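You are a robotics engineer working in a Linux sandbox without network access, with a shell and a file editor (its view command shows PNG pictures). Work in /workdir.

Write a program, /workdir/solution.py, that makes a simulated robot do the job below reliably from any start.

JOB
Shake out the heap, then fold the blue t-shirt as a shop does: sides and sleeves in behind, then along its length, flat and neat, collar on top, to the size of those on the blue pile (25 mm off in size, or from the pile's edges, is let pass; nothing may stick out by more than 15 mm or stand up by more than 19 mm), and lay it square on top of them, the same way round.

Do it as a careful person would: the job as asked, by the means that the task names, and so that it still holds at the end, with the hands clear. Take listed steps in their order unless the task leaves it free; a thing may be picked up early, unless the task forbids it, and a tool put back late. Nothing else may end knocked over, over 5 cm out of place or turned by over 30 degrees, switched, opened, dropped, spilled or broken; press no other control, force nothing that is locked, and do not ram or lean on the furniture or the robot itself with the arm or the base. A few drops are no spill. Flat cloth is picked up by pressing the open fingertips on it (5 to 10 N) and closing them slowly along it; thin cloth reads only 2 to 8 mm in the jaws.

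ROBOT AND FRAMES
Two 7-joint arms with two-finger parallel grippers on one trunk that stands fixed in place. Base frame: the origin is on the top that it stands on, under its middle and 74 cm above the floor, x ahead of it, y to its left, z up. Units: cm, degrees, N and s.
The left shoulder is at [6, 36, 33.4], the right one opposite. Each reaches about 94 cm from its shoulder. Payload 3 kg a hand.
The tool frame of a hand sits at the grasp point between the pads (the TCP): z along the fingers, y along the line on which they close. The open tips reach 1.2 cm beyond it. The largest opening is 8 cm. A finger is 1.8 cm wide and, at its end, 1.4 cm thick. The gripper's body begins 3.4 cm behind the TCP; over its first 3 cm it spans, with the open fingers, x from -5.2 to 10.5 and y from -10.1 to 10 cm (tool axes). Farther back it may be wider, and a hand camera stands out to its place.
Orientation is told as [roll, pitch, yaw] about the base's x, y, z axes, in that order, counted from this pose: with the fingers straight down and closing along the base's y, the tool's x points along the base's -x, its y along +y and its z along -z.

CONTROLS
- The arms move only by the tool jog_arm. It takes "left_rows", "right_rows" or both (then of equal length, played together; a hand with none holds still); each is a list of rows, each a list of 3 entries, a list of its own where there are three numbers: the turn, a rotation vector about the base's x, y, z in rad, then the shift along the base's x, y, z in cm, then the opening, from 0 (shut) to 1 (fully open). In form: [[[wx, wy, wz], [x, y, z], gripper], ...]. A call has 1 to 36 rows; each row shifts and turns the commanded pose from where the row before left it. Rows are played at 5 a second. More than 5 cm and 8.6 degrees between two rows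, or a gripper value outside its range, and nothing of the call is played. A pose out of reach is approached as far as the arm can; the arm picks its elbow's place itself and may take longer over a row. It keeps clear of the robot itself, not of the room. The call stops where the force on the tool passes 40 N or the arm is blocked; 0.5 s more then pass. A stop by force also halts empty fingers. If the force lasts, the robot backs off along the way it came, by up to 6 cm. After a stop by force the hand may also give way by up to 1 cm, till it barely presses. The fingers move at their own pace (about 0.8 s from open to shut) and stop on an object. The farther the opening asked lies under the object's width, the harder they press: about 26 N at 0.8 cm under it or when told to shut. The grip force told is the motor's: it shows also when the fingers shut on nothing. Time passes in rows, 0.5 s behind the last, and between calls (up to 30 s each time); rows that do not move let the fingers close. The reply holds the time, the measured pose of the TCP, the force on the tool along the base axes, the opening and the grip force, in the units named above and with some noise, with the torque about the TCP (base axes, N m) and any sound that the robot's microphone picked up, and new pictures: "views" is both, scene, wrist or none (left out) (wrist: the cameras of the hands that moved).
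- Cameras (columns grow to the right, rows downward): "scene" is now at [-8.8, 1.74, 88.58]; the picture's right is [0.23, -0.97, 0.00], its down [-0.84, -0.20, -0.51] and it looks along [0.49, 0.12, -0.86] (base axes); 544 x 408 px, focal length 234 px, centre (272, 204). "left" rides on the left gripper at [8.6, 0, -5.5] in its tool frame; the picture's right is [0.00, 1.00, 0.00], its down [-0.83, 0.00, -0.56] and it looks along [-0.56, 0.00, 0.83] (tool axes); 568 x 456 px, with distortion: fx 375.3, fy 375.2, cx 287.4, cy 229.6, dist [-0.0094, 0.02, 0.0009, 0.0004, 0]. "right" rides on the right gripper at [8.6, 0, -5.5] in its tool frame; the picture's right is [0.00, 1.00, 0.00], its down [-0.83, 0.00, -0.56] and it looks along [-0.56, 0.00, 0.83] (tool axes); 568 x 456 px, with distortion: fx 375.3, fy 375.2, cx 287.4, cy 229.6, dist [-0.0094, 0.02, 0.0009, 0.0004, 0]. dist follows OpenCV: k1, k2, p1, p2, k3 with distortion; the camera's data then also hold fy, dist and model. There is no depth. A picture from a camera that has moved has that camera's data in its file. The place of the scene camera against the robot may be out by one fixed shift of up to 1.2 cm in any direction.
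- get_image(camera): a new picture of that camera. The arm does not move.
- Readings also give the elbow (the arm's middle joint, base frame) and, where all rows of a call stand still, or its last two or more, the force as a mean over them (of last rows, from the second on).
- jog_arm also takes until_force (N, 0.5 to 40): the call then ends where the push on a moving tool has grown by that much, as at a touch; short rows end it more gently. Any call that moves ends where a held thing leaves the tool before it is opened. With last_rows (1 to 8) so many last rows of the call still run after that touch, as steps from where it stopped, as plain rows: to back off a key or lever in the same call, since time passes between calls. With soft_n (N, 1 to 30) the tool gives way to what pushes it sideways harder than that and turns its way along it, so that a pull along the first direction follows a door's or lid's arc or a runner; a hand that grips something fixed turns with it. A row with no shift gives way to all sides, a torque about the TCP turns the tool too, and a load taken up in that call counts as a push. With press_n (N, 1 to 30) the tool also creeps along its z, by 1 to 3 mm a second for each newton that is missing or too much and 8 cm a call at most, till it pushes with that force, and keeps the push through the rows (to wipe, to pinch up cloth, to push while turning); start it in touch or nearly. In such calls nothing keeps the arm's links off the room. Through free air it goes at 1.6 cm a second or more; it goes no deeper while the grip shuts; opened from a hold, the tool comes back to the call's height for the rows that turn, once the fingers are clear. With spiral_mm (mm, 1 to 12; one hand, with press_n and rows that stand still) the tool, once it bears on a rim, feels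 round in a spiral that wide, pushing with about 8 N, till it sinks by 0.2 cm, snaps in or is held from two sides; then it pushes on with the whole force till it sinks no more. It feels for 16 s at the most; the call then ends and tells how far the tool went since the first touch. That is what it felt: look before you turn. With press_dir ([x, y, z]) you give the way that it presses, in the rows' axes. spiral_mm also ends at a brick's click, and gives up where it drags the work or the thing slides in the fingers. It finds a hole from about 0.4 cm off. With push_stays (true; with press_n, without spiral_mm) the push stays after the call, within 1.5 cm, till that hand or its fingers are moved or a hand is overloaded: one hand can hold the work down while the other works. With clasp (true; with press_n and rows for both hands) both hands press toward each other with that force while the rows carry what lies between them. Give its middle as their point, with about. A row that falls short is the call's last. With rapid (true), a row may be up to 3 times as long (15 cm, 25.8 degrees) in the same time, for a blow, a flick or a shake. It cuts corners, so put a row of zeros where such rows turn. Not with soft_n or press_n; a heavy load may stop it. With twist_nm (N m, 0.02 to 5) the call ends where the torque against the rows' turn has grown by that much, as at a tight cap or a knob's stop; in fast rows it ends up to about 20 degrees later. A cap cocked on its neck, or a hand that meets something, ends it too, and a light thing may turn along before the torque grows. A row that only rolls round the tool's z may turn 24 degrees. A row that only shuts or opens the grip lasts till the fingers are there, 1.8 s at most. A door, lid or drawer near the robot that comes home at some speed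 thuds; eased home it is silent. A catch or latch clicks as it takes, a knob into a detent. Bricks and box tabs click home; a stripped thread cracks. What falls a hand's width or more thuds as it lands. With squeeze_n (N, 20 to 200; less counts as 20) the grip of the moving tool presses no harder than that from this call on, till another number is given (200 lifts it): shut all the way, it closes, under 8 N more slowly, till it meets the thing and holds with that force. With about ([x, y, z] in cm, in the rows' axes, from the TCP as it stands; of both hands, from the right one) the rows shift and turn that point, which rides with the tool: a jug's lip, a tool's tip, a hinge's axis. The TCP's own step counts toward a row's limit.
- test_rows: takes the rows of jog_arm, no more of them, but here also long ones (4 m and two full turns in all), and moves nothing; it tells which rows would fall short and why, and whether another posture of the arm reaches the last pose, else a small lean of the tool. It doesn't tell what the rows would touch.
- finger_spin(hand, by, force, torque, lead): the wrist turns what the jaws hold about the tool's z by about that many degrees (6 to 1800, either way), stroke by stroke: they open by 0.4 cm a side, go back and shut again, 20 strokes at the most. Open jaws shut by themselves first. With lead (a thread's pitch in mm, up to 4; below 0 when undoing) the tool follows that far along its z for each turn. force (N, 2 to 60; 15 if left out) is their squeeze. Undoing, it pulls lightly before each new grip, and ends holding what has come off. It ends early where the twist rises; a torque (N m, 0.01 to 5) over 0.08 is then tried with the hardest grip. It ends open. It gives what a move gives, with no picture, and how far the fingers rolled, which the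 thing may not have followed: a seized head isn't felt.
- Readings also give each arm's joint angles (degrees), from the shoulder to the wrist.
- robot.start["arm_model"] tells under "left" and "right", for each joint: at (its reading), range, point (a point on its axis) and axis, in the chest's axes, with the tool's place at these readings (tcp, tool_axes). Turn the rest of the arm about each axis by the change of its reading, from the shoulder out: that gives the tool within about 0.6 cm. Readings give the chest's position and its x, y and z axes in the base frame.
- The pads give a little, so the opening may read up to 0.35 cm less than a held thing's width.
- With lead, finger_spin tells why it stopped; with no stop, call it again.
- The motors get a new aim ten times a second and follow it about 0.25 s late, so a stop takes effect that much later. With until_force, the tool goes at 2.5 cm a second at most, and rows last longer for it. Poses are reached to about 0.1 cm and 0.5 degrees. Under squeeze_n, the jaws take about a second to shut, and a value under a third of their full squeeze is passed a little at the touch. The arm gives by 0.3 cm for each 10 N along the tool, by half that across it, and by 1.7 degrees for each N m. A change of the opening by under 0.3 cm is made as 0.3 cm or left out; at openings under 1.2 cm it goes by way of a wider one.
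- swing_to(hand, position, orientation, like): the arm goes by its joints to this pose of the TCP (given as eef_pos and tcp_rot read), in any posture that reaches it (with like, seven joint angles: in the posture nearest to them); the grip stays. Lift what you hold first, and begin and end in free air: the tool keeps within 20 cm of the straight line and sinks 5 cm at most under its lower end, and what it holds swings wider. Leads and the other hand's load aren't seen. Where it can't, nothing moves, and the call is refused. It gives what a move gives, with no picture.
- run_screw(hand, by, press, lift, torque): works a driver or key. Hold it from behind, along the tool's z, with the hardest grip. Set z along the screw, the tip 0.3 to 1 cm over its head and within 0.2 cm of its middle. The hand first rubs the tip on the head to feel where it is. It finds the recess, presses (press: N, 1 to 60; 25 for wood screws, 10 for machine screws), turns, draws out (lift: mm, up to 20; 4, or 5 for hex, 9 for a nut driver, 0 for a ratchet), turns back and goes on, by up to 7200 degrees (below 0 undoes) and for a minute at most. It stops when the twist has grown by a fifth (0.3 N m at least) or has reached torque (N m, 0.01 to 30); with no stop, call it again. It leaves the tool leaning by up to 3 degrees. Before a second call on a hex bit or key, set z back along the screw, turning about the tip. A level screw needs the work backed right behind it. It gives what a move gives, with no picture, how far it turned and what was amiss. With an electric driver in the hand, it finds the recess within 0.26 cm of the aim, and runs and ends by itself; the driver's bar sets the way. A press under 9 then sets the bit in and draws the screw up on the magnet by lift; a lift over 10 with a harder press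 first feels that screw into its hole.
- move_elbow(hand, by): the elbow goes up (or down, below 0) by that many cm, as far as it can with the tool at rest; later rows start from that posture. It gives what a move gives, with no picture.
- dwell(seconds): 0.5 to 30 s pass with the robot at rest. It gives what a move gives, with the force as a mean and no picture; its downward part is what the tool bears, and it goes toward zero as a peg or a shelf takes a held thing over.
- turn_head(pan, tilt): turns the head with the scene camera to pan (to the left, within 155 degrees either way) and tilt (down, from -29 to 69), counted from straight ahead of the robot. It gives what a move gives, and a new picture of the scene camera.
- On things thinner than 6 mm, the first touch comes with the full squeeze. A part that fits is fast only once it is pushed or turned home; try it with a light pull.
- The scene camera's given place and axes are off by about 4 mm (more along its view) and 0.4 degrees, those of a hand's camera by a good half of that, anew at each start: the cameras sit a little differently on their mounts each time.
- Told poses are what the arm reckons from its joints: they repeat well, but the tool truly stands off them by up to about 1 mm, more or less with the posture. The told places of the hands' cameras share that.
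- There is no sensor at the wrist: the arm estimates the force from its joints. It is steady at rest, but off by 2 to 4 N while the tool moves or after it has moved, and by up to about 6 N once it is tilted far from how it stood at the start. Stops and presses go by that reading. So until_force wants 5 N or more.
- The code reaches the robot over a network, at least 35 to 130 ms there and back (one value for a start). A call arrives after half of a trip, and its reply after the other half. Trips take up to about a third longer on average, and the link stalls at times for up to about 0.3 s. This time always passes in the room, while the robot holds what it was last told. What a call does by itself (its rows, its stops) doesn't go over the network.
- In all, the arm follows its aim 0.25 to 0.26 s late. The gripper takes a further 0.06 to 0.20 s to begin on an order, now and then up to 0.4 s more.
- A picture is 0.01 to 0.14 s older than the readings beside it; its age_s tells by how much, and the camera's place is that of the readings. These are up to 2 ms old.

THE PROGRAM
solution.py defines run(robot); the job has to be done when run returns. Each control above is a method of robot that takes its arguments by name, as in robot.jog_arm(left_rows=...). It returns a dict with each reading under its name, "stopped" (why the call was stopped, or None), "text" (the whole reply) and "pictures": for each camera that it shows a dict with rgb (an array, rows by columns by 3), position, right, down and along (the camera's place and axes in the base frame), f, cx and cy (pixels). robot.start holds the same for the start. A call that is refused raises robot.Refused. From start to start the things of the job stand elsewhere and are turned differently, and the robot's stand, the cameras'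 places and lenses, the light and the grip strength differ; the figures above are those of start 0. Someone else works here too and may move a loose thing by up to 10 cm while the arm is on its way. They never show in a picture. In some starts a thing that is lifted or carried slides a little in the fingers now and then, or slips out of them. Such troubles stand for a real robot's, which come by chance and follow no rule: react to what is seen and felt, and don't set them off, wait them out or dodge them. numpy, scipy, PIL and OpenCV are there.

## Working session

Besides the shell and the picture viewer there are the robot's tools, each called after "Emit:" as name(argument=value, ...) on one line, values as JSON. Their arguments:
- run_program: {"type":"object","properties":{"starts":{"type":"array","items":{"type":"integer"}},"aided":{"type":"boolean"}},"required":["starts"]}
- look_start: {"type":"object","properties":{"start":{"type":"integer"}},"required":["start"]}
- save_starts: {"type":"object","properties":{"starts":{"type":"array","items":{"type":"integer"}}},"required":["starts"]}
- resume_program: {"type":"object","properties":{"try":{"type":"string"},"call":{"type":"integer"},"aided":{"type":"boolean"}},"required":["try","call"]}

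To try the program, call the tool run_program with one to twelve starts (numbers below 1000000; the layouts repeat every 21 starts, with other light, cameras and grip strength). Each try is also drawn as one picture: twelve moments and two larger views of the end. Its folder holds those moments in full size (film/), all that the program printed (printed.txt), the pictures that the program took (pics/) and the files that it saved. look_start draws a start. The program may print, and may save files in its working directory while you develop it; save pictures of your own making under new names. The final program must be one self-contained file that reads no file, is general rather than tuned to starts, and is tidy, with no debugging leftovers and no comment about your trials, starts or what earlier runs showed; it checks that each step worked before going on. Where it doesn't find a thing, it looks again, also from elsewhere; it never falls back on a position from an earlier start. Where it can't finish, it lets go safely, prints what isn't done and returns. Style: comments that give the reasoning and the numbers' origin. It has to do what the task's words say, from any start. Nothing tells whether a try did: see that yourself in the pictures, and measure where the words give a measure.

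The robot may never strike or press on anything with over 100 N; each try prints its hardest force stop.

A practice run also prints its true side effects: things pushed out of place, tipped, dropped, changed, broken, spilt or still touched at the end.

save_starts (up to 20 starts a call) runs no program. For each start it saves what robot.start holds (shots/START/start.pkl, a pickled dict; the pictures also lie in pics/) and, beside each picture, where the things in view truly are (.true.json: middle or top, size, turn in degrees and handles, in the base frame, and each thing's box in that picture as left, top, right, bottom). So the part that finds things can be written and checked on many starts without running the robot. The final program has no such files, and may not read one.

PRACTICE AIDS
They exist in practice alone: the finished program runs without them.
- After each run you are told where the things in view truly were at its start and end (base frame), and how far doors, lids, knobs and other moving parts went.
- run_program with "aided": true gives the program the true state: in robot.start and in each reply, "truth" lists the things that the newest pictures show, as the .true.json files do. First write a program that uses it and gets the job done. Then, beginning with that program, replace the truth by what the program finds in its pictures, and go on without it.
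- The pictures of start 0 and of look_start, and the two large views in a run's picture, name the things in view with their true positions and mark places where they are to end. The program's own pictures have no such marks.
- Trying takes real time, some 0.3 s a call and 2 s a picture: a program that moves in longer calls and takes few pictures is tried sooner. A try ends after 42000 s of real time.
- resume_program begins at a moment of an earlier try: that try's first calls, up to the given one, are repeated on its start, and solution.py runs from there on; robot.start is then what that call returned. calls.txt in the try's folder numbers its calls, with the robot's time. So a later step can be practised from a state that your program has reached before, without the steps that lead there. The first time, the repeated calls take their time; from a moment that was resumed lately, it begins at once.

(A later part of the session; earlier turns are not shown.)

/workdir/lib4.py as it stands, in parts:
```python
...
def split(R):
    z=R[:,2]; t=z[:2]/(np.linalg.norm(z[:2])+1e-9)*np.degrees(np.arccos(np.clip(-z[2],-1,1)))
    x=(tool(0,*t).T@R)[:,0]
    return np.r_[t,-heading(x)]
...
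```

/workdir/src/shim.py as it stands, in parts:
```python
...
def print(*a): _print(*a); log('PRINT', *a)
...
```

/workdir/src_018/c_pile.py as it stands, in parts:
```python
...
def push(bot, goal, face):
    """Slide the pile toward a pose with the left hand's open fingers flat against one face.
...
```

```bash
cd /workdir; cat > pushes19.py <<'E'
import re,glob,sys,numpy as np
def parse(run):
    out=[]
    for f in sorted(glob.glob(f'runs/{run}_start*/printed.txt')):
        st=int(re.search(r'start(\d+)',f).group(1)); prev=None; push=None; B=330
        for l in open(f):
            if l.startswith('BEARING'): B=int(l.split()[1])
            m=re.search(r"slide_pile.*array\(\[(.*?)\]\), 'to', Rect\((\S+) (\S+) a=(\S+)",l)
            if m: push=(np.array([float(x) for x in m.group(1).split(',')]),np.array([float(m.group(i)) for i in (2,3,4)]))
            m=re.search(r"see_pile\s+\(Rect\((\S+) (\S+) a=(\S+) .*?\), (\[.*\])\)",l)
            if m:
                now=np.array([float(m.group(i)) for i in (1,2,3)]); tr=eval(m.group(4))
                if push is not None and prev is not None: out.append(dict(start=st,B=B,push=push[0],plan=push[1],before=prev[0],after=now,tb=prev[1],ta=tr))
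                prev=(now,tr); push=None
    return out
if __name__=='__main__':
    P=parse(sys.argv[1])
    def loc(d,a): c,s=np.cos(np.radians(a)),np.sin(np.radians(a)); return np.array([c*d[0]+s*d[1],-s*d[0]+c*d[1]])
    for face in (0,90,180,270):
        print('face',face)
        for p in sorted(P,key=lambda p:p['push'][3]/p['push'][1]):
            if p['push'][0]%360!=face: continue
            e=loc(p['after'][:2]-p['plan'][:2],p['plan'][2]+face)
            print(' s%2d B%d push %5.1f %4.1f %5.1f  from %4.1f %4.1f %5.1f | err ahead %4.1f aside %4.1f turn %5.1f'%(p['start'],p['B'],*p['push'][1:],*p['before'],*e,p['after'][2]-p['plan'][2]), set(t[0] for t in p['ta'])-{'folde'} or '')
E
python3 pushes19.py 019
```

```text
face 0
 s 0 B270 push   4.0  0.7 -10.4  from 30.9 24.7  64.0 | err ahead -0.6 aside -0.1 turn   2.3 
 s 7 B270 push  13.0  2.2 -33.8  from 41.5 18.1  87.4 | err ahead -0.1 aside  2.3 turn  10.2 
 s 0 B330 push   7.0  1.2 -16.2  from 41.3 28.2 129.6 | err ahead -0.2 aside  0.1 turn   1.9 
 s16 B270 push  13.0  0.0 -28.5  from 35.6 16.6  72.5 | err ahead  0.4 aside  3.2 turn  10.4 
 s10 B330 push  17.0  0.0 -30.8  from 40.7 21.6  90.2 | err ahead -0.2 aside  2.8 turn   9.4 
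 s 9 B330 push  17.0  0.0 -30.7  from 39.3 21.4  90.8 | err ahead  0.2 aside  2.3 turn   8.5 
 s13 B330 push  17.0  0.0 -30.6  from 39.4 21.2  89.8 | err ahead  0.1 aside  3.0 turn   9.4 
 s 4 B330 push  17.0  0.0 -30.4  from 40.8 20.7  86.9 | err ahead  0.3 aside  2.5 turn   8.1 
 s 0 B330 push  21.0  0.0 -27.3  from 41.0 20.6  93.8 | err ahead -0.7 aside -1.1 turn  -2.1 
 s10 B330 push   7.0 -1.2  -9.1  from 29.6 24.7  67.0 | err ahead -0.1 aside  0.5 turn   1.8 
 s10 B330 push   4.0  0.7  -5.2  from 42.7 39.3  68.8 | err ahead -0.2 aside -0.8 turn  -3.8 
 s13 B330 push   7.0 -1.2  -9.1  from 29.2 24.7  67.8 | err ahead  0.2 aside  0.6 turn   1.0 
 s13 B270 push   7.0 -1.2  -9.1  from 31.5 24.6  64.1 | err ahead  0.2 aside  1.4 turn   4.1 
 s16 B330 push  21.0  3.6 -27.3  from 40.6 21.1  92.9 | err ahead  0.2 aside -0.6 turn  -0.8 
 s16 B270 push   7.0 -1.2  -9.1  from 29.8 24.5  64.0 | err ahead  0.3 aside  0.3 turn   1.3 
 s 7 B330 push  21.0  0.0 -27.3  from 41.2 21.0  90.8 | err ahead -0.4 aside  0.1 turn   1.7 
 s 7 B270 push  10.0  1.7 -13.0  from 43.5 28.1 126.6 | err ahead -0.1 aside -0.3 turn  -1.2 
 s 7 B270 push   7.0  1.2  -9.1  from 41.8 32.4  63.8 | err ahead -0.3 aside -1.6 turn  -4.7 
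 s 9 B330 push   7.0 -1.2  -9.1  from 28.4 24.3  68.2 | err ahead  0.1 aside  0.2 turn   1.9 
 s 0 B270 push  21.0 -3.6   0.0  from 28.4 25.4  63.2 | err ahead -0.4 aside  0.2 turn  -3.5 
 s16 B330 push  13.0  2.2   0.0  from 43.2 26.5 121.6 | err ahead  0.2 aside -0.7 turn  -1.5 
 s 4 B330 push  17.0  0.0   0.0  from 43.4 26.1 122.7 | err ahead  0.1 aside -0.1 turn  -0.6 
 s 4 B270 push  21.0 -3.6   0.0  from 30.9 24.9  62.0 | err ahead  0.0 aside  0.1 turn  -2.5 
 s 8 B330 push   7.0 -1.2   9.1  from 35.1 35.5  77.8 | err ahead  0.7 aside  0.4 turn  -1.3 
 s13 B330 push  13.0 -2.2  30.0  from 33.0 30.9  59.8 | err ahead  0.6 aside -0.2 turn  -2.1 
 s 0 B330 push  10.0 -1.7  23.1  from 34.8 30.3  68.3 | err ahead  0.4 aside  0.5 turn  -3.8 
 s 9 B330 push  13.0 -2.2  30.1  from 32.5 30.2  61.0 | err ahead  0.7 aside -0.1 turn  -0.8 
 s10 B330 push  10.0 -1.7  23.2  from 33.4 30.5  59.7 | err ahead  0.5 aside -0.3 turn  -3.2 
 s 0 B270 push   4.0 -0.7  10.4  from 40.6 42.2  59.7 | err ahead -0.1 aside -0.5 turn  -1.5 
 s13 B270 push  10.0 -1.7  26.0  from 35.0 31.0  59.1 | err ahead  0.8 aside -1.2 turn  -7.2 
 s16 B270 push  10.0 -1.7  26.0  from 34.3 30.3  56.2 | err ahead  0.9 aside -1.3 turn  -3.6 
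 s 9 B270 push   4.0 -0.7  10.4  from 38.5 42.8  54.4 | err ahead  0.5 aside  0.3 turn  -1.7 
face 90
 s 9 B270 push  13.0  0.0 -33.4  from 41.0 21.7  94.0 | err ahead  0.4 aside  1.0 turn   0.0 
 s16 B270 push   4.0  0.0 -10.2  from 39.5 15.8  82.9 | err ahead -0.1 aside  0.1 turn  -0.2 
 s16 B330 push  17.0  2.9 -42.3  from 45.3 37.4  49.1 | err ahead -0.8 aside -3.3 turn  -7.7 
 s13 B330 push   4.0  0.0  -8.4  from 41.5 39.2  68.6 | err ahead -0.1 aside -2.1 turn  -6.0 
 s 5 B330 push  13.0  0.0 -27.3  from 41.0 21.4  91.5 | err ahead  0.2 aside  1.1 turn  -0.2 
 s 9 B330 push   4.0  0.0  -8.4  from 41.7 39.1  68.6 | err ahead  0.3 aside -2.3 turn  -8.1 
 s 8 B330 push  10.0  0.0 -20.9  from 38.8 21.4  87.1 | err ahead  0.1 aside  0.8 turn  -2.1 
 s10 B270 push  13.0 -2.2 -27.0  from 41.8 21.7  96.5 | err ahead  0.5 aside  1.7 turn  -0.9 {'shirt'}
 s 7 B270 push  21.0 -3.6 -43.5  from 45.5 37.9  50.0 | err ahead -1.7 aside -3.1 turn -12.3 
 s 0 B270 push  13.0 -2.2 -26.8  from 40.5 20.6  91.7 | err ahead -0.2 aside -0.1 turn  -1.7 
 s 0 B270 push  10.0 -1.7 -20.6  from 39.9 20.4  87.3 | err ahead -0.1 aside -0.5 turn  -2.7 
 s13 B270 push  10.0 -1.7 -20.6  from 40.3 20.9  87.6 | err ahead -0.6 aside -0.1 turn  -2.9 
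 s16 B270 push  10.0 -1.7 -20.6  from 39.3 21.0  86.9 | err ahead  0.0 aside  0.4 turn  -2.3 
 s 4 B270 push  10.0 -1.7 -20.5  from 39.5 20.4  86.7 | err ahead -0.4 aside -0.7 turn  -4.2 
 s 4 B270 push  10.0 -1.7 -20.5  from 38.8 20.5  87.5 | err ahead -0.3 aside -0.8 turn  -3.5 
 s10 B330 push  21.0 -3.6 -35.7  from 44.3 42.8  59.8 | err ahead -0.6 aside -2.5 turn -11.1 
 s10 B330 push  10.0 -1.7 -17.0  from 39.4 21.4  86.7 | err ahead  0.2 aside  0.5 turn  -2.7 {'shirt'}
 s 7 B330 push  26.0 -4.4 -44.1  from 45.5 41.2  65.2 | err ahead -0.6 aside -0.2 turn  -2.2 
 s 9 B330 push  13.0 -2.2 -22.0  from 41.4 21.2  91.5 | err ahead  0.1 aside  1.3 turn  -1.3 
 s 3 B330 push  10.0 -1.7 -16.9  from 37.9 20.7  84.2 | err ahead  0.1 aside  0.5 turn  -2.1 {'shirt'}
 s 0 B330 push  21.0 -3.6 -35.4  from 45.3 40.2  64.4 | err ahead -1.8 aside -3.0 turn -16.1 
 s13 B330 push  13.0 -2.2 -21.9  from 41.3 21.0  91.0 | err ahead -0.5 aside  0.5 turn  -1.3 
 s 4 B330 push   1.9 -0.4  -2.9  from 42.7 20.8  92.9 | err ahead -0.0 aside  0.4 turn  -3.1 
 s13 B330 push  21.0 -3.6 -27.3  from 42.3 37.5  37.0 | err ahead -0.9 aside -2.7 turn -10.4 
 s 4 B330 push   7.0 -1.2  -9.1  from 44.2 38.4  64.6 | err ahead -0.6 aside -2.8 turn -11.7 
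 s 4 B330 push  17.0  0.0 -22.1  from 44.2 36.7  21.2 | err ahead -0.7 aside -1.9 turn  -8.5 
 s 0 B330 push   6.5  1.2  -2.7  from 36.3 53.1   2.7 | err ahead -0.5 aside -2.0 turn  -4.6 
 s 7 B330 push   2.0 -0.3   0.0  from 32.8 57.5   3.7 | err ahead -0.4 aside  0.5 turn  -1.6 
 s 9 B330 push  12.6  1.0   0.6  from 34.9 49.1   7.8 | err ahead  0.7 aside -1.8 turn  -6.4 
 s 9 B330 push   2.6  0.5   0.2  from 34.1 59.2   8.2 | err ahead  0.4 aside -0.3 turn  -1.9 
 s16 B330 push   6.0  1.0   1.7  from 36.1 56.3   3.1 | err ahead  0.2 aside -0.7 turn  -2.7 
 s16 B330 push  11.6  2.3   5.8  from 38.2 50.7  -1.0 | err ahead  0.4 aside -0.9 turn  -1.3 
 s 0 B330 push   4.0 -0.7   5.2  from 37.0 20.8  92.5 | err ahead  0.3 aside  1.0 turn   2.3 
 s 0 B270 push   7.0  1.2   9.1  from 33.2 59.9  -0.0 | err ahead -0.2 aside -0.3 turn  -2.1 
 s 1 B330 push   7.0  1.2   9.1  from 39.8 21.0  87.5 | err ahead  0.2 aside  1.3 turn   5.6 
 s13 B270 push   7.0 -1.2   9.1  from 32.4 58.7  -3.7 | err ahead  0.4 aside  0.2 turn  -1.7 
 s 4 B270 push  10.0  0.0  13.0  from 31.8 56.1  -4.7 | err ahead  0.4 aside -0.2 turn  -1.7 
 s 7 B270 push   7.0 -1.2   9.1  from 40.8 21.0  91.0 | err ahead  0.3 aside  0.2 turn  -1.4 
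 s 9 B330 push   4.0  0.0   8.4  from 32.2 61.5   8.4 | err ahead  0.3 aside  0.7 turn   1.7 
 s 4 B330 push   4.0 -0.7   9.9  from 40.1 20.6  88.1 | err ahead  0.5 aside  0.8 turn   1.9 
 s 4 B330 push  10.0 -1.7  24.8  from 33.1 56.3  -6.0 | err ahead  0.7 aside -0.2 turn  -0.4 
 s16 B330 push   7.0 -1.2  17.4  from 46.4 45.3  45.3 | err ahead  0.4 aside -0.0 turn   0.0 
 s 0 B330 push   2.0 -0.3   5.0  from 39.7 20.6  87.1 | err ahead  0.7 aside  0.2 turn   0.4 
 s13 B330 push   7.0 -1.2  17.5  from 33.0 59.1  -4.3 | err ahead  0.3 aside  0.0 turn   0.5 
 s16 B330 push   4.0 -0.7  10.0  from 39.3 21.0  87.9 | err ahead  0.2 aside  0.6 turn   0.8 
 s 3 B330 push   2.0 -0.3   5.0  from 42.7 58.0  62.2 | err ahead  0.7 aside  0.2 turn   1.5 
 s 3 B330 push  13.0 -2.2  32.6  from 35.1 51.6   0.9 | err ahead  0.6 aside -0.2 turn  -1.3 
 s 5 B330 push   7.0 -1.2  17.6  from 33.3 58.9  -4.6 | err ahead  0.8 aside  0.3 turn   0.4 
 s10 B330 push  17.0 -2.9  42.8  from 34.9 48.2  -2.3 | err ahead  1.2 aside -0.2 turn  -0.4 
 s 7 B330 push  10.0 -1.7  25.2  from 33.9 56.9   3.1 | err ahead  0.1 aside -0.0 turn  -1.1 
 s11 B330 push   4.0 -0.7  10.1  from 32.1 62.7 -12.7 | err ahead  0.2 aside  0.1 turn   0.2 
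 s 7 B330 push   4.0 -0.7  10.1  from 41.5 58.6  56.9 | err ahead  0.5 aside -0.1 turn  -1.1 
 s16 B270 push   4.0  0.0  10.2  from 35.4 62.6   2.1 | err ahead  0.6 aside -0.2 turn  -1.1 
 s10 B270 push  13.0 -2.2  33.8  from 34.6 48.9  -1.7 | err ahead  1.2 aside -0.7 turn  -1.2 
 s 7 B270 push  10.0 -1.7  26.0  from 32.8 57.3   4.6 | err ahead -0.0 aside -0.8 turn   0.0 
face 180
 s 0 B330 push  11.4  1.7 -25.3  from 36.6 33.3 115.3 | err ahead  1.9 aside  0.2 turn   3.8 
 s 7 B270 push   2.0  0.0  -4.4  from 41.6 21.4  91.2 | err ahead  1.3 aside -0.0 turn   0.6 
 s16 B330 push  15.5  1.8 -30.1  from 35.0 36.9 120.1 | err ahead  1.4 aside -0.2 turn   2.9 
 s 4 B330 push  19.3  1.1 -32.1  from 34.3 40.5 122.1 | err ahead  1.6 aside  1.9 turn   2.9 
 s 7 B270 push  13.6  0.7 -22.4  from 37.4 35.9 112.4 | err ahead  1.3 aside  0.8 turn   1.2 
 s16 B270 push   4.0  0.7  -5.2  from 39.4 21.1  88.1 | err ahead  1.2 aside -0.1 turn   0.0 
 s 9 B330 push   2.0 -0.3  -2.6  from 37.9 49.4  10.2 | err ahead  1.0 aside  0.2 turn   0.2 
 s13 B330 push   7.1 -0.9  -3.6  from 40.1 57.8  -0.7 | err ahead  0.6 aside  0.3 turn   0.4 
 s 9 B330 push  20.3  2.8  -0.3  from 37.9 43.0  90.3 | err ahead  1.2 aside -1.5 turn   0.8 
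 s 7 B270 push   4.0 -0.7   0.0  from 42.0 56.8  -5.8 | err ahead  0.8 aside  0.3 turn   1.2 
 s 7 B330 push  19.7  3.8   0.3  from 37.0 42.4  89.7 | err ahead  1.7 aside  0.4 turn   0.8 
 s13 B330 push  20.8  2.3   2.3  from 38.8 43.4  87.7 | err ahead  1.4 aside -1.4 turn  -0.2 
 s 0 B330 push  17.6  3.3   2.4  from 37.8 40.2  87.6 | err ahead  1.9 aside -1.1 turn  -2.9 
 s 8 B330 push  20.2  4.0   4.4  from 36.8 43.0  85.6 | err ahead  1.2 aside -1.3 turn  -2.9 
 s 4 B330 push  10.4 -2.1   3.4  from 43.1 52.8  -9.4 | err ahead  1.4 aside  0.3 turn   0.9 
 s 3 B330 push  35.9  7.1  21.3  from 40.4 59.2  68.7 | err ahead  1.9 aside -2.9 turn  -5.8 
 s10 B330 push  17.0  3.4  10.2  from 38.6 39.9  79.8 | err ahead  1.2 aside  0.2 turn   0.2 
 s16 B270 push  17.1  1.6  11.4  from 40.8 39.7  78.6 | err ahead  1.4 aside -1.4 turn  -1.9 
 s13 B270 push  18.1  1.7  12.1  from 41.0 40.7  77.9 | err ahead  1.5 aside -1.1 turn  -2.5 
 s 9 B330 push  31.4  1.4  24.5  from 46.1 53.6  65.5 | err ahead  1.4 aside  0.6 turn   1.5 
 s10 B330 push  31.9  5.2  24.9  from 42.6 55.0  65.1 | err ahead  1.3 aside -1.4 turn  -3.3 
 s 1 B330 push  13.9 -0.2  11.5  from 42.4 36.3  78.5 | err ahead  1.4 aside -1.0 turn  -2.5 
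 s 0 B270 push  22.7  1.7  21.4  from 43.3 45.2  68.6 | err ahead  2.1 aside -0.9 turn  -2.7 
 s16 B330 push  27.4  5.5  27.3  from 41.2 50.6  62.7 | err ahead  1.6 aside -0.8 turn  -2.1 
 s 4 B330 push  28.8  4.0  30.1  from 44.3 51.2  59.9 | err ahead  1.8 aside -0.7 turn  -1.9 
 s 7 B270 push  28.8  4.1  30.9  from 44.4 51.5  59.1 | err ahead  1.7 aside  0.0 turn   1.0 
 s 5 B330 push  30.2  5.1  32.7  from 44.4 53.0  57.3 | err ahead  1.2 aside  0.2 turn   1.5 
 s13 B330 push  29.2  4.8  33.2  from 44.5 51.9  56.8 | err ahead  1.6 aside  0.5 turn   1.0 
 s 9 B270 push  23.2  4.6  26.9  from 41.1 46.5  63.1 | err ahead  1.1 aside  0.8 turn   4.0 
 s10 B270 push  28.9  5.6  35.8  from 44.3 52.0  54.2 | err ahead  1.0 aside  1.0 turn   6.5 
 s16 B270 push  29.5  5.9  36.7  from 44.2 52.4  53.3 | err ahead  1.5 aside -1.2 turn  -3.1 
 s 7 B330 push  17.0  2.9  22.1  from 37.9 61.3  65.9 | err ahead  1.7 aside  0.2 turn   1.7 
 s 0 B270 push  27.6  5.1  37.7  from 44.9 50.3  52.3 | err ahead  1.9 aside -0.3 turn   1.7 
 s 4 B270 push  26.2  3.5  36.8  from 45.7 48.3  53.2 | err ahead  2.0 aside -1.3 turn  -3.3 
 s 4 B270 push  19.7  2.1  30.5  from 43.8 41.9  59.5 | err ahead  1.9 aside -2.0 turn  -2.5 
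 s13 B270 push  23.8  3.5  39.9  from 45.9 46.1  48.6 | err ahead  1.7 aside -0.1 turn  -0.9 
 s 0 B330 push   2.0 -0.4   4.6  from 37.0 59.1  -4.6 | err ahead  1.5 aside -0.3 turn   0.0 
 s 1 B330 push  10.0 -1.7  23.0  from 46.9 45.9  47.3 | err ahead  1.2 aside  2.6 turn   8.1 
 s 0 B330 push  13.0 -2.2  30.0  from 45.0 41.7  41.4 | err ahead  2.1 aside -0.6 turn  -3.1 
 s 8 B330 push  13.0 -2.2  30.0  from 42.8 47.2  45.0 | err ahead  1.3 aside  1.1 turn   2.7 
 s11 B330 push  10.0 -1.7  23.2  from 46.4 45.7  48.5 | err ahead  1.2 aside  2.6 turn   7.1 {'shirt'}
 s 9 B270 push   4.0 -0.7  10.4  from 42.1 47.2  41.9 | err ahead  1.8 aside  0.9 turn   2.1 
face 270
 s 7 B330 push   6.2  1.2 -15.7  from 31.3 62.7  18.9 | err ahead -0.7 aside -0.9 turn   0.6 
 s 0 B330 push   4.0  0.0  -8.4  from 36.0 57.1  12.9 | err ahead -0.0 aside -0.3 turn  -1.8 
 s13 B330 push   7.0  0.0 -14.7  from 39.0 42.7  54.2 | err ahead -0.8 aside -1.6 turn  -2.5 
 s 9 B330 push  10.0  0.0 -21.0  from 39.0 42.9  52.1 | err ahead -1.3 aside -1.8 turn  -2.9 
 s10 B330 push   4.5 -0.5  -8.4  from 35.2 52.7   7.8 | err ahead -0.5 aside -0.4 turn  -1.1 
 s16 B330 push   7.0 -1.2 -11.8  from 41.6 42.3  64.8 | err ahead -1.2 aside -1.3 turn  -3.9 
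 s10 B330 push   7.0  0.0  -9.1  from 35.4 61.3  13.1 | err ahead -1.4 aside -1.7 turn  -4.2 
 s 4 B330 push  10.0  0.0 -13.0  from 40.8 44.9  43.8 | err ahead -1.1 aside -2.5 turn  -9.6 
 s16 B330 push   7.0 -1.2   0.0  from 36.4 62.8   3.5 | err ahead -0.6 aside  0.5 turn  -0.4 
 s 7 B330 push   2.3  0.5   1.0  from 32.5 59.1   2.1 | err ahead -0.5 aside -0.3 turn   0.9 
 s 0 B330 push  13.0  2.2  16.9  from 32.8 20.1 100.0 | err ahead -1.9 aside  3.1 turn  12.7 
 s10 B330 push  17.0 -2.9  22.1  from 31.5 66.2  40.1 | err ahead -1.1 aside  1.4 turn   2.9 
 s10 B330 push   4.0  0.7   5.2  from 34.6 55.7  -0.2 | err ahead -0.9 aside -0.1 turn   2.8 
 s10 B270 push  17.0  0.0  22.1  from 33.4 63.4  30.9 | err ahead -1.0 aside  0.7 turn   1.2 
 s13 B330 push   2.0 -0.3   2.6  from 43.0 52.9  52.7 | err ahead -0.2 aside  0.5 turn   1.5 
 s13 B270 push   2.0 -0.3   2.6  from 44.7 48.0  47.5 | err ahead  0.2 aside -0.2 turn  -1.5 
 s 4 B330 push  10.0 -1.7  13.0  from 37.5 58.1  43.8 | err ahead -0.4 aside  0.7 turn   3.1 
 s 4 B270 push   2.0  0.0   2.6  from 44.2 49.4  50.0 | err ahead -0.1 aside  0.0 turn   0.6 
 s 5 B330 push   2.0 -0.3   2.6  from 43.1 54.0  53.6 | err ahead -0.3 aside  0.3 turn   1.1 
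 s 7 B270 push  21.0 -3.6  27.3  from 32.1 67.7  30.6 | err ahead -0.5 aside  1.2 turn   1.2 
 s 9 B330 push   4.0 -0.7   5.2  from 33.9 62.5   2.0 | err ahead -0.7 aside  0.6 turn   1.0 
 s 4 B330 push  10.0  1.7  16.7  from 35.7 20.2  99.9 | err ahead -0.7 aside  1.6 turn   6.0 
 s 1 B330 push  21.0  3.6  35.2  from 35.0 62.0   4.4 | err ahead -1.1 aside  1.8 turn   7.7 
 s16 B330 push  10.0  1.7  16.8  from 35.2 20.9  98.7 | err ahead -0.6 aside  1.4 turn   6.1 
 s16 B330 push  21.0  3.6  35.3  from 34.6 62.2   4.8 | err ahead -0.5 aside  1.1 turn   5.2 
 s 0 B330 push  21.0  3.6  35.4  from 35.0 59.6  -0.0 | err ahead -0.7 aside  0.7 turn   6.0 
 s 8 B330 push  17.0  2.9  28.7  from 32.1 59.7  13.9 | err ahead -0.7 aside  0.8 turn   2.5 
 s 9 B330 push  21.0  3.6  35.5  from 30.5 65.5  18.5 | err ahead -1.5 aside  2.5 turn  11.5 
 s11 B330 push  26.0  4.4  44.1  from 33.2 66.8  -2.5 | err ahead -1.2 aside  1.6 turn   6.9 
 s 4 B270 push  21.0  3.6  43.0  from 31.6 66.5   6.6 | err ahead -0.1 aside -0.5 turn   0.4 
 s 0 B270 push  21.0  3.6  43.3  from 31.8 66.6   7.0 | err ahead -0.3 aside  0.2 turn   2.0 
 s13 B270 push  21.0  3.6  43.3  from 33.3 66.2   3.7 | err ahead -0.1 aside -1.1 turn   0.5 
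 s 7 B270 push  13.0  2.2  26.9  from 33.4 21.2  98.7 | err ahead -0.9 aside  0.6 turn   1.0 
 s 9 B270 push  17.0  2.9  35.2  from 33.8 61.9   6.1 | err ahead -0.5 aside -1.0 turn   0.6 
 s13 B330 push  17.0  0.0  35.6  from 33.6 66.5  13.6 | err ahead -0.1 aside  1.1 turn   3.5 
 s 3 B330 push  13.0  0.0  27.3  from 33.3 65.3  32.2 | err ahead -0.9 aside  1.6 turn   2.7 
 s 5 B330 push  17.0  0.0  35.7  from 33.5 66.7  13.3 | err ahead -0.6 aside  2.0 turn   4.6 
 s 7 B330 push  13.0  0.0  27.4  from 32.8 67.1  27.2 | err ahead -0.6 aside  1.2 turn   2.3 
 s 4 B330 push  10.0 -1.7  24.8  from 33.6 67.1  18.4 | err ahead -0.2 aside  0.4 turn   0.6 
 s16 B270 push  17.0  0.0  43.3  from 35.0 67.1  11.2 | err ahead  0.2 aside -0.3 turn  -1.3 
```

```bash
cd /workdir; cut -c1-200 runs/018_start0/printed.txt | tail -42; ls runs/018_start0/pics | tail -20; grep -n "truth" runs/018_start0/log.txt | tail -12
```

```text
  2 t=3 find_pile Rect(35.3 59.9 a=1.2 35.2x27.5) [('folde', [35.1, 60.3, 3.7], 92.0), ('folde', [34.5, 59.8, 1.7], 89.0)]
  7 t=22 pinch  [('right', array([31.1, 15.7,  2. ]), 0.84, 11.9)]
 12 t=43 pinch  [('left', array([48.6,  1.1,  1.2]), 0.46, 0.9)]
 14 t=52 widen 75.53999999999999 
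 16 t=56 hold_up ('diagonal', np.float64(42.5)) ({'left': (0, 2.0), 'right': (2, 2.7)}, array([ 1,  8, 17, 42, 42, 42, 42, 40, 34, 32]), 'ink 0.000', 'span 72.6')
 20 t=74 pinch  [('right', array([18.9, 11.7,  1.6]), 0.64, 9.6)]
 22 t=81 widen 57.150000000000006 
 24 t=85 hold_up ('side, front', np.float64(43.0)) ({'left': (0, 1.8), 'right': (3, 2.1)}, array([ 7, 41, 42, 43, 43, 42, 45, 65, 47, 48]), 'ink 0.025', 'span 54.8')
 28 t=96 fold_line {'left': array([48.3, 19.2]), 'right': array([ 40.8, -36.8])} 
 31 t=104 pinch  [('left', array([48.4, 17.2,  1.5]), 0.38, 7.2), ('right', array([ 40.8, -35.1,   1.5]), 0.26, 8.9)]
 33 t=111 widen 63.489999999999995 
FLAW a corner sticks out at the side
 38 t=123 see_strip (Rect(40.7 -23.3 a=90.3 34.3x25.3), array([1.2, 2.8])) ('top_z 2.9', None)
 42 t=138 pinch  [('left', array([29.6, -6.2,  1.7]), 0.67, 6.6), ('right', array([51.8, -5.9,  1.9]), 0.67, 7.7)]
 49 t=157 see_packet Rect(41.3 -19.7 a=93.1 31.3x26.8) top_z 5.5
 50 t=160 see_pile  (Rect(34.9 59.7 a=0.8 35.2x27.5), [('folde', [35.1, 60.3, 3.7], 92.0), ('folde', [34.5, 59.8, 1.7], 89.0)])
 56 t=179 see_pile  (Rect(44.6 24.2 a=18.8 35.2x27.5), [('folde', [44.8, 24.6, 3.7], 110.0), ('folde', [44.8, 24.5, 1.7], 107.0)])
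 62 t=194 see_pile  (Rect(32.4 37.5 a=76.8 35.2x27.5), [('folde', [32.9, 38.1, 3.7], 168.0), ('folde', [33.5, 37.7, 1.7], 165.0)])
 68 t=208 see_pile  (Rect(33.6 21.0 a=87.7 35.2x27.5), [('folde', [33.9, 21.4, 3.7], 179.0), ('folde', [34.0, 20.9, 1.7], 176.0)])
 69 t=211 see_packet Rect(41.5 -19.6 a=94.0 31.2x26.8) top_z 5.5
 74 t=229 pinch  [('left', array([52.4, -5.4,  2.1]), 0.81, 8.5), ('right', array([28.8, -7. ,  2. ]), 0.78, 12.1)]
Attempt 1 failed: stopped in row 4 (left hand): the arm was blocked (arm near the other arm); the commanded pose is now the measured one
 88 t=272 see_pile  (Rect(33.6 21.0 a=87.5 35.2x27.5), [('folde', [33.9, 21.4, 3.7], 179.0), ('folde', [34.0, 20.9, 1.7], 176.0)])
 94 t=291 see_pile  (Rect(44.2 59.5 a=92.2 35.2x27.5), [('folde', [44.5, 59.8, 3.7], -177.0), ('folde', [45.1, 59.4, 1.7], -180.0)])
A push went wrong: stopped in row 2 (left hand): the force on the tool passed its limit at 43 N (the readings are from after the stop); the commanded pose is now the measured one
106 t=318 see_pile  (Rect(35.7 35.0 a=26.9 35.2x27.5), [])
A push went wrong: something lies where the fingers should go down
115 t=334 see_pile  (Rect(35.4 35.0 a=27.1 35.2x27.5), [('folde', [36.1, 34.6, 3.7], 119.0), ('folde', [32.7, 35.3, 1.7], 113.0)])
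A push went wrong: something lies where the fingers should go down
124 t=350 see_pile  (Rect(35.4 34.8 a=27.9 35.2x27.5), [('folde', [36.1, 34.6, 3.7], 119.0), ('folde', [32.7, 35.3, 1.7], 113.0)])
A push went wrong: something lies where the fingers should go down
133 t=366 see_pile  (Rect(35.4 34.8 a=27.7 35.2x27.5), [('folde', [36.1, 34.6, 3.7], 119.0), ('folde', [32.7, 35.3, 1.7], 113.0)])
A push went wrong: something lies where the fingers should go down
142 t=382 see_pile  (Rect(35.4 34.7 a=28.6 35.2x27.5), [('folde', [36.1, 34.6, 3.7], 119.0), ('folde', [32.7, 35.3, 1.7], 113.0)])
A push went wrong: something lies where the fingers should go down
151 t=400 see_pile  (Rect(35.4 35.0 a=27.1 35.2x27.5), [('folde', [36.1, 34.6, 3.7], 119.0), ('folde', [32.6, 35.3, 1.7], 113.0)])
A push went wrong: something lies where the fingers should go down
160 t=416 see_pile  (Rect(35.4 34.8 a=27.7 35.2x27.5), [('folde', [36.1, 34.6, 3.7], 119.0), ('folde', [32.6, 35.3, 1.7], 113.0)])
Attempt 2 failed: the pile could not be brought to its place
CAP
140_left.json
140_left.png
140_right.json
140_right.png
150_left.json
150_left.png
150_right.json
150_right.png
160_left.json
160_left.png
160_right.json
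160_right.png
170_left.json
170_left.png
170_right.json
170_right.png
180_left.json
180_left.png
180_right.json
180_right.png
490:   truth [[29.8, 17.0, 0.1], [13.1, 21.9, 0.2], [35.0, -2.6, 0.1], [42.9, -2.8, 1.7]] [41.1, -2.0, 4.1] 0.19 10.5
492:   truth [[29.8, 17.0, 0.1], [13.1, 21.9, 0.2], [35.0, -2.6, 0.1], [42.9, -2.8, 1.7]] [41.1, -2.0, 4.1] 0.19 10.5
494:   truth [[29.8, 17.0, 0.1], [13.1, 21.8, 0.2], [35.0, -2.6, 0.1], [42.9, -2.7, 1.8]] [41.3, -1.9, 4.3] 0.19 9.6
498:   truth [[29.8, 17.0, 0.1], [13.1, 21.8, 0.2], [35.0, -2.6, 0.1], [42.9, -2.7, 1.8]] [41.3, -1.9, 4.3] 0.19 9.6
500:   truth [[29.8, 17.0, 0.1], [13.1, 21.8, 0.2], [35.0, -2.6, 0.1], [42.9, -2.7, 1.8]] [41.3, -1.9, 4.3] 0.19 9.6
502:   truth [[29.8, 17.0, 0.1], [13.1, 21.8, 0.2], [35.0, -2.6, 0.1], [42.9, -2.8, 1.8]] [41.1, -2.1, 4.1] 0.19 10.5
504:   truth [[29.8, 17.0, 0.1], [13.1, 21.8, 0.2], [35.0, -2.6, 0.1], [42.9, -2.8, 1.8]] [41.1, -2.1, 4.1] 0.19 10.5
506:   truth [[29.8, 17.0, 0.1], [13.1, 21.8, 0.2], [35.0, -2.6, 0.1], [42.9, -2.8, 1.8]] [41.1, -2.1, 4.1] 0.19 10.5
511:   truth [[29.8, 17.0, 0.1], [13.1, 21.8, 0.2], [35.0, -2.6, 0.1], [42.9, -2.8, 1.8]] [41.1, -2.1, 4.1] 0.19 10.5
516:   truth [[29.8, 17.0, 0.1], [13.1, 21.8, 0.2], [35.0, -2.6, 0.1], [42.9, -2.8, 1.8]] [41.1, -2.1, 4.1] 0.19 10.5
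518:   truth [[29.8, 17.0, 0.1], [13.1, 21.8, 0.2], [35.0, -2.6, 0.1], [42.9, -2.8, 1.8]] [41.1, -2.1, 4.1] 0.19 10.5
520:   truth [[29.8, 17.0, 0.1], [13.1, 21.8, 0.2], [35.0, -2.6, 0.1], [42.9, -2.8, 1.8]] [41.1, -2.1, 4.1] 0.19 10.5
```

View /workdir/runs/018_start0/pics/095_left.png

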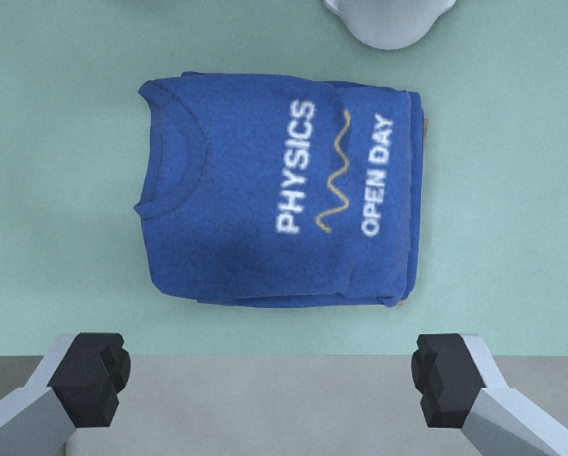

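```bash
cd /workdir; cat t/sub.py t/see.py t/strips.py lp.py util.py; sed -n '/^def fold_line/,/^def see_strip/p' src_017/d_cloth.py; cat t/dry_s.py; wc -l t/*.py
```

```text
def sub(f,a,b):
    f='/workdir/src/'+{'a':'a_robot.py','b':'b_see.py','c':'c_pile.py','d':'d_cloth.py'}.get(f,f)
    s=open(f).read(); assert s.count(a)==1,(f,a,s.count(a)); open(f,'w').write(s.replace(a,b))
import sys,re,glob,time,pickle; sys.path.insert(0,'/workdir')
import numpy as np, core
from core import *
from util import load
from ov import overviews
from picks import pics
np.set_printoptions(precision=1,suppress=True)
Rect.__repr__=lambda s:'Rect(%.1f %.1f a=%.1f %.1fx%.1f)'%(*s.centre,s.angle,s.length,s.width)
class Fake(Bot):
    def __init__(s,state,left=None): s.state=state; s.flaws=[]; s.pile=None; s.left=left; s.grip=both(lambda h:0); s.looks=[]
    def move(s,**k):
        if k.get('views'): s.state={'pictures':{'left':s.left}}; s.looks.append(np.round(k['left'][0][:2]) if isinstance(k['left'],tuple) else None)
if __name__=='__main__':
  for k in range(12):
    r='014_start%d'%k; b=Fake({'pictures':{'scene':load('runs/%s/pics/001_scene.png'%r)}},load('runs/%s/pics/002_left.png'%r))
    t=time.time(); b.pile=find_pile(b); print(k,b.pile,b.looks,'%.2fs'%(time.time()-t),fit_outline(View(b.left,PILE_TOP).cloth,b.pile))
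    O=overviews(r)
    for f,c in zip((fold_line,see_strip),O):
        b.left=c; b.flaws=[]; t=time.time()
        try: print('   ',f.__name__,f(b),b.flaws,'%.2fs'%(time.time()-t))
        except Failed as e: print('   ',f.__name__,'FAILED',e)
    L=open('runs/%s/log.txt'%r).read().split('\n'); H=[]
    for l in L:
        m=re.match(r'(\d+) (\w+) t=([\d.]+) real=(\d+) L (\[.*?\]) .* R (\[.*?\]) ',l)
        if m: last=(eval(m[5]),eval(m[6]))
        if l.startswith('hang'): H.append((l[:40],last))
    for name,(A,B) in H:
        best=None
        for f in pics(r,'scene'):
            b.state={'pictures':{'scene':load(f)},'left_eef_pos':A,'right_eef_pos':B}
            try: top,d,ink=hanging_outline(b)
            except Failed: continue
            sc=top[3:8].sum()+top[-8:-3].sum()
            if best is None or sc<best[0]: best=(sc,np.median(top[35:66]),ink,d[5::10])
        print('   ',name,'sag %.1f ink %.3f'%best[1:3],best[3])
  b=Fake({},load('runs/016_start3/pics/074_left.png')); b.pile=Rect((35.1,51.9),1.7,35.3,27.6)
  print(see_packet(b,Rect((40,-25),90,34.3,25)),b.flaws)
  b=Fake({},load('runs/016_start3/pics/107_left.png')); b.pile=Rect((32.4,32.5),64.3,35.3,27.6)
  check_stack(b,np.array([2.0,0])); print(b.flaws)
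from see import *
def measure(c):
    pts,lines=View(c,1.0).shirt(Rect((35,55),0,35.2,27.5))
    y0,y1=pts[:,1].min(),pts[:,1].max()
    E=np.array([extent(pts,1,y) for y in np.linspace(y0+7,y1-3,7)])
    ink=np.vstack(lines)
    return 'len %.1f'%(y1-y0),'w',np.ptp(E,axis=1),'near',E[:,0].mean().round(1),'far',E[:,1].mean().round(1),'ink x',ink[:,0].min(),ink[:,0].max()
if __name__=='__main__':
  for run,k,ss in (('014',1,range(12)),('017',2,(0,3,4,5,8,11,1))):
    for s in ss:
        r='%s_start%d'%(run,s); O=overviews(r); L=open('runs/%s/log.txt'%r).read()
        m=re.search(r'line pinch (.*)',L) or re.search(r"--> pinch None (\[\('left'.*'right'.*)",L)
        if len(O)>k+(r=='017_start1'):
            try: print(r,*measure(O[k+(r=='017_start1')]),m and re.sub(r"array|'",'',m[1]))
            except Exception as e: print(r,e)
"""Pictures by log position: pics(run) -> list of (call n, stage, cam, file, line)"""
import re,glob,cv2,numpy as np,pickle,os
def index(r):
    cache='/tmp/idx_%s.pkl'%r
    if os.path.exists(cache): return pickle.load(open(cache,'rb'))
    F={}
    for f in sorted(glob.glob('runs/%s/pics/*.png'%r)):
        F.setdefault((f.split('_')[-1][:-4],int(cv2.imread(f)[::37,::41].sum())),f)
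    out=[];stage='';n=0;line=''
    for l in open('runs/%s/log.txt'%r):
        m=re.match(r'(\d+) (\w+) t=',l)
        if m: n=int(m.group(1)); line=l
        elif l.startswith('== ') and l.split()[1] not in('pinch','widen'): stage=l.split()[1]
        elif l.startswith('   pic'):
            _,c,k=l.split(); out.append((n,stage,c,F.get((c,int(k))),line))
    pickle.dump(out,open(cache,'wb')); return out
import numpy as np, cv2, json, pickle
def project(c,P):
    P=np.asarray(P,float)-np.asarray(c['position'])
    z=P@np.asarray(c['along']); z=np.where(z<1e-3,1e-3,z)
    x=P@np.asarray(c['right'])/z; y=P@np.asarray(c['down'])/z
    if 'dist' in c:
        k1,k2,p1,p2,k3=c['dist']; r2=np.minimum(x*x+y*y,2.0); g=1+k1*r2+k2*r2**2+k3*r2**3
        x,y=x*g+2*p1*x*y+p2*(r2+2*x*x),y*g+p1*(r2+2*y*y)+2*p2*x*y
    return np.stack([c['cx']+c['f']*x,c['cy']+c.get('fy',c['f'])*y],-1)
def top(c,xr=(-40,70),yr=(-70,110),res=0.2,z=0,grid=True):
    xs=np.arange(xr[1],xr[0],-res); ys=np.arange(yr[1],yr[0],-res)
    X,Y=np.meshgrid(xs,ys,indexing='ij')
    uv=project(c,np.stack([X,Y,X*0+z],-1)).astype(np.float32)
    im=cv2.remap(np.ascontiguousarray(c['rgb'][...,::-1]),uv[...,0],uv[...,1],cv2.INTER_CUBIC)
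    if grid:
        ov=im.copy()
        for x in range(-100,150,10):
            r=int(round((xr[1]-x)/res)); cv2.line(ov,(0,r),(im.shape[1],r),(0,255,255),1); cv2.putText(im,str(x),(2,r-2),0,0.4,(0,0,255),1);cv2.putText(ov,str(x),(2,r-2),0,0.4,(0,0,255),1)
        for y in range(-150,150,10):
            r=int(round((yr[1]-y)/res)); cv2.line(ov,(r,0),(r,im.shape[0]),(0,255,255),1); cv2.putText(im,str(y),(r+2,12),0,0.4,(0,0,255),1);cv2.putText(ov,str(y),(r+2,12),0,0.4,(0,0,255),1)
        im=cv2.addWeighted(im,0.75,ov,0.25,0)
    return im
def load(p):
    c=json.load(open(p[:-4]+'.json')); c['rgb']=cv2.imread(p)[...,::-1].copy(); return c
def fold_line(bot):
    """The ends of the line on which the far side folds. The body is 48 wide and the pile 28, so at
    the hem the line runs 9.7 inside the side seam. The shoulder has no such edge and lies askew,
    drawn in by the sleeve: there the line passes 1.8 beyond the end of the print's lowest line."""
    points, lines = survey(bot, 0.3).shirt(bot.pile)
    if not lines:
        raise Failed('the print does not face up')
    hem = points[points[:, 0] > 38, 1].max(initial=-99)
    seam = np.median([extent(points, 1, hem - d)[1] for d in range(5, 18)])
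    print_end = max(lines, key=lambda line: line[:, 1].max())[:, 0].max()
    bot.require(13 < seam - print_end < 19, 'the side was not laid flat')  # (48 - 15 of print) / 2
    x = {'left': seam - 9.7, 'right': print_end + 1.8}
    return {'left': np.array([x['left'], extent(points, 0, x['left'])[1]]),
            'right': np.array([x['right'], extent(points, 0, x['right'])[0]])}


def fold_sides(bot):
    """Lift the shirt by the fold line: the far side and sleeve drop behind. Lower it toward the
    robot till just the folded width still hangs, so that the near side and sleeve lie face down,
    and lay the front over them."""
    opening = 0.58  # gathers 4.6 cm: enough to hold both layers, little enough for a sharp fold
    ends = fold_line(bot)
    spots = both(lambda h: ends[h] - [0, 1.6 * SIDE[h]])
    bot.move(**both(lambda h: ([*spots[h], 22], across(h), opening)), **FAST)
    pinch(bot, both(lambda h: ([*spots[h], 1.2], across(h))), opening)

    width = bot.pile.width + 0.8  # the near fold's bend takes up the extra
    near, hanging = FAR_EDGE - width, width - (4 * opening - 1.2)  # the fold's top is inside the jaws

    def way(span, *stations):
        return both(lambda h: [([x, -7 + SIDE[h] * span / 2, z], across(h, lean), 0) for x, z, lean in stations])

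    top = (near + 23, 52, -5)
    lay = [(near + 9, hanging + 11, -25), (near - 2, hanging, -40), (near + 4, hanging - 6, -40),
           (near + hanging - 6, 6, -30), (near + hanging, 2.4, -30)]
    bot.move(**way(np.linalg.norm(bot.pos('left') - bot.pos('right')), (42, 25, -10), top))
    bot.prepare(**way(60, top, *lay))
    widen(bot, 64)  # the line is 66 long, less the two pinches: this draws it straight
    bot.move(**way(bot.pos('left')[1] - bot.pos('right')[1] - 0.7, *lay))
    bot.check_hold()
    release(bot, 0.35, [2.5, 0, 0.3], [5, 0, 1.5], [5, 0, 12])


def see_strip(bot):
import sys,time,pickle,copy; sys.path.insert(0,'/workdir')
import numpy as np, cv2, solution as core
from solution import both,Rect,MAP,heading,HANDS
from mock import Mock
np.set_printoptions(precision=1,suppress=True,linewidth=200)
Rect.__repr__=lambda s:'Rect(%.1f %.1f a=%.1f %.1fx%.1f)'%(*s.centre,s.angle,s.length,s.width)
W={'shirt':None,'ink':None,'pile':None,'hangs':[]}
def disc(c,r): return np.linalg.norm(MAP-c,axis=2)<r
def box(r): return r.outside(MAP)<0
def spike(a,b,w=8):
    a,b=np.array(a,float),np.array(b,float); r=Rect(a,heading(b-a)); q=r.local(MAP); L=np.linalg.norm(b-a)
    return (q[...,0]>0)&(np.abs(q[...,1])<w*(1-q[...,0]/L))
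def fake(picture,points):
    p=W['pile']; cloth=box(p); ink=box(Rect(p.at(8,0),p.angle,13,15))
    if W['shirt'] is not None: cloth=cloth|W['shirt']
    if W['ink'] is not None: ink=ink|W['ink']
    return cloth,ink
core.cloth_and_ink=fake
def before(name,f):
    g=getattr(core,name)
    def w(bot,*a,**k):
        if not QUIET: print('==',name,a if name in('push','take_lowest','change_corner') else '')
        m.stage=name; f(bot,*a,**k); return g(bot,*a,**k)
    setattr(core,name,w)
def after(name,f):
    g=getattr(core,name)
    def w(bot,*a,**k):
        r=g(bot,*a,**k); f(bot,*a,**k); return r
    setattr(core,name,w)
def S(shirt,ink=None): W['shirt'],W['ink']=shirt,ink
before('pick_up',lambda b:S(disc((43,10),9)|spike((43,10),TIP)))
before('take_lowest',lambda b,h:S(spike((46,-25),(47,3)) if h=='right' else spike((46,10),(48,-20))))
before('change_corner',lambda b,h,t,d:S(disc((40,0),12)|spike((40,0),(17,10) if h=='right' and t>0 else (24,-9) if h=='right' else (31,13))))
before('hold_up',lambda b:W.update(now=W['hangs'].pop(0)))
before('lay_face_up',lambda b:0)
before('fold_sides',lambda b:S(box(Rect((38,-6),90,58,30)),box(Rect((30,-10),90,2.5,14))))
before('see_strip',lambda b:S(box(Rect((40,-8),90,68,27)),box(Rect((40,-16),90,13,15))))
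before('fold_length',lambda b,t:0)
before('see_packet',lambda b,t:S(box(Rect((40,-25.3),90,33.5,27))))
before('draw_onto_pile',lambda b,p:0)
before('check_stack',lambda b,p:S(None))
before('clear_pile',lambda b:0)
before('slide_pile',lambda b,p:0)
def pushed(b,f):
    p=b.pile; W['pile']=p.moved(p.centre+RNG.normal(0,NOISE,2),p.angle+RNG.normal(0,3*NOISE)); print('   push',f,'->',W['pile'])
after('slide_pile',pushed)
H={'diagonal':(78,[2,8,16,40,43,42,41,37,31,22],0),'mirrored':(78,[2,8,16,40,43,42,41,37,31,22][::-1],0),'sleeves':(68,[6,40,55,54,53,52,51,50,49,50],.04),'sleeves-':(68,[6,40,55,54,53,52,51,50,49,50],0),'side':(58,[40,41,43,46,47,49,52,67,64,54],.04),'side-':(58,[40,41,43,46,47,49,52,67,64,54],0),'other':(45,[60]*10,0),'short':(68,[26]*10,0),'tangled':(68,[20]*10,0),'left':(58,[54,64,67,52,49,47,46,43,41,40],0)}
_widen=core.widen
core.widen=lambda b,span,**k:_widen(b,min(span,H[W['now']][0]) if span>70 else span,**k)
def outline(bot):
    s,d,i=H[W['now']]; return np.interp(np.arange(101),np.arange(5,100,10),d),i
core.hanging_outline=outline
class M(Mock):
    def jog_arm(s,**k):
        import io,contextlib
        f=io.StringIO()
        with contextlib.redirect_stdout(f): r=Mock.jog_arm(s,**k)
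        for l in f.getvalue().splitlines(): print(s.stage if QUIET else '',l)
        return r
def go(home,hangs,shot=0,tip=(29,17),quiet=True,noise=0,seed=0):
    global m,QUIET,TIP,NOISE,RNG
    QUIET,TIP,NOISE,RNG=quiet,tip,noise,np.random.default_rng(seed)
    W.update(pile=Rect(*home,35.2,27.5),hangs=list(hangs),shirt=None,ink=None)
    m=M(pickle.load(open('/workdir/shots/%d/start.pkl'%shot,'rb')),quiet); m.stage='start'
    t=time.process_time(); core.run(m); print('  home',home,'end',W['pile'],'t=%.0f cpu=%.0f'%(m.t,time.process_time()-t))
if __name__=='__main__':
    go(((35.1,51.9),1.7),['diagonal','side'],quiet=False)
   15 t/d10.py
    4 t/d9.py
   67 t/dry.py
    6 t/dry2.py
   18 t/dry3.py
   67 t/dry_s.py
    5 t/hl.py
   18 t/plan.py
   39 t/see.py
   15 t/strips.py
    3 t/sub.py
  257 total
```

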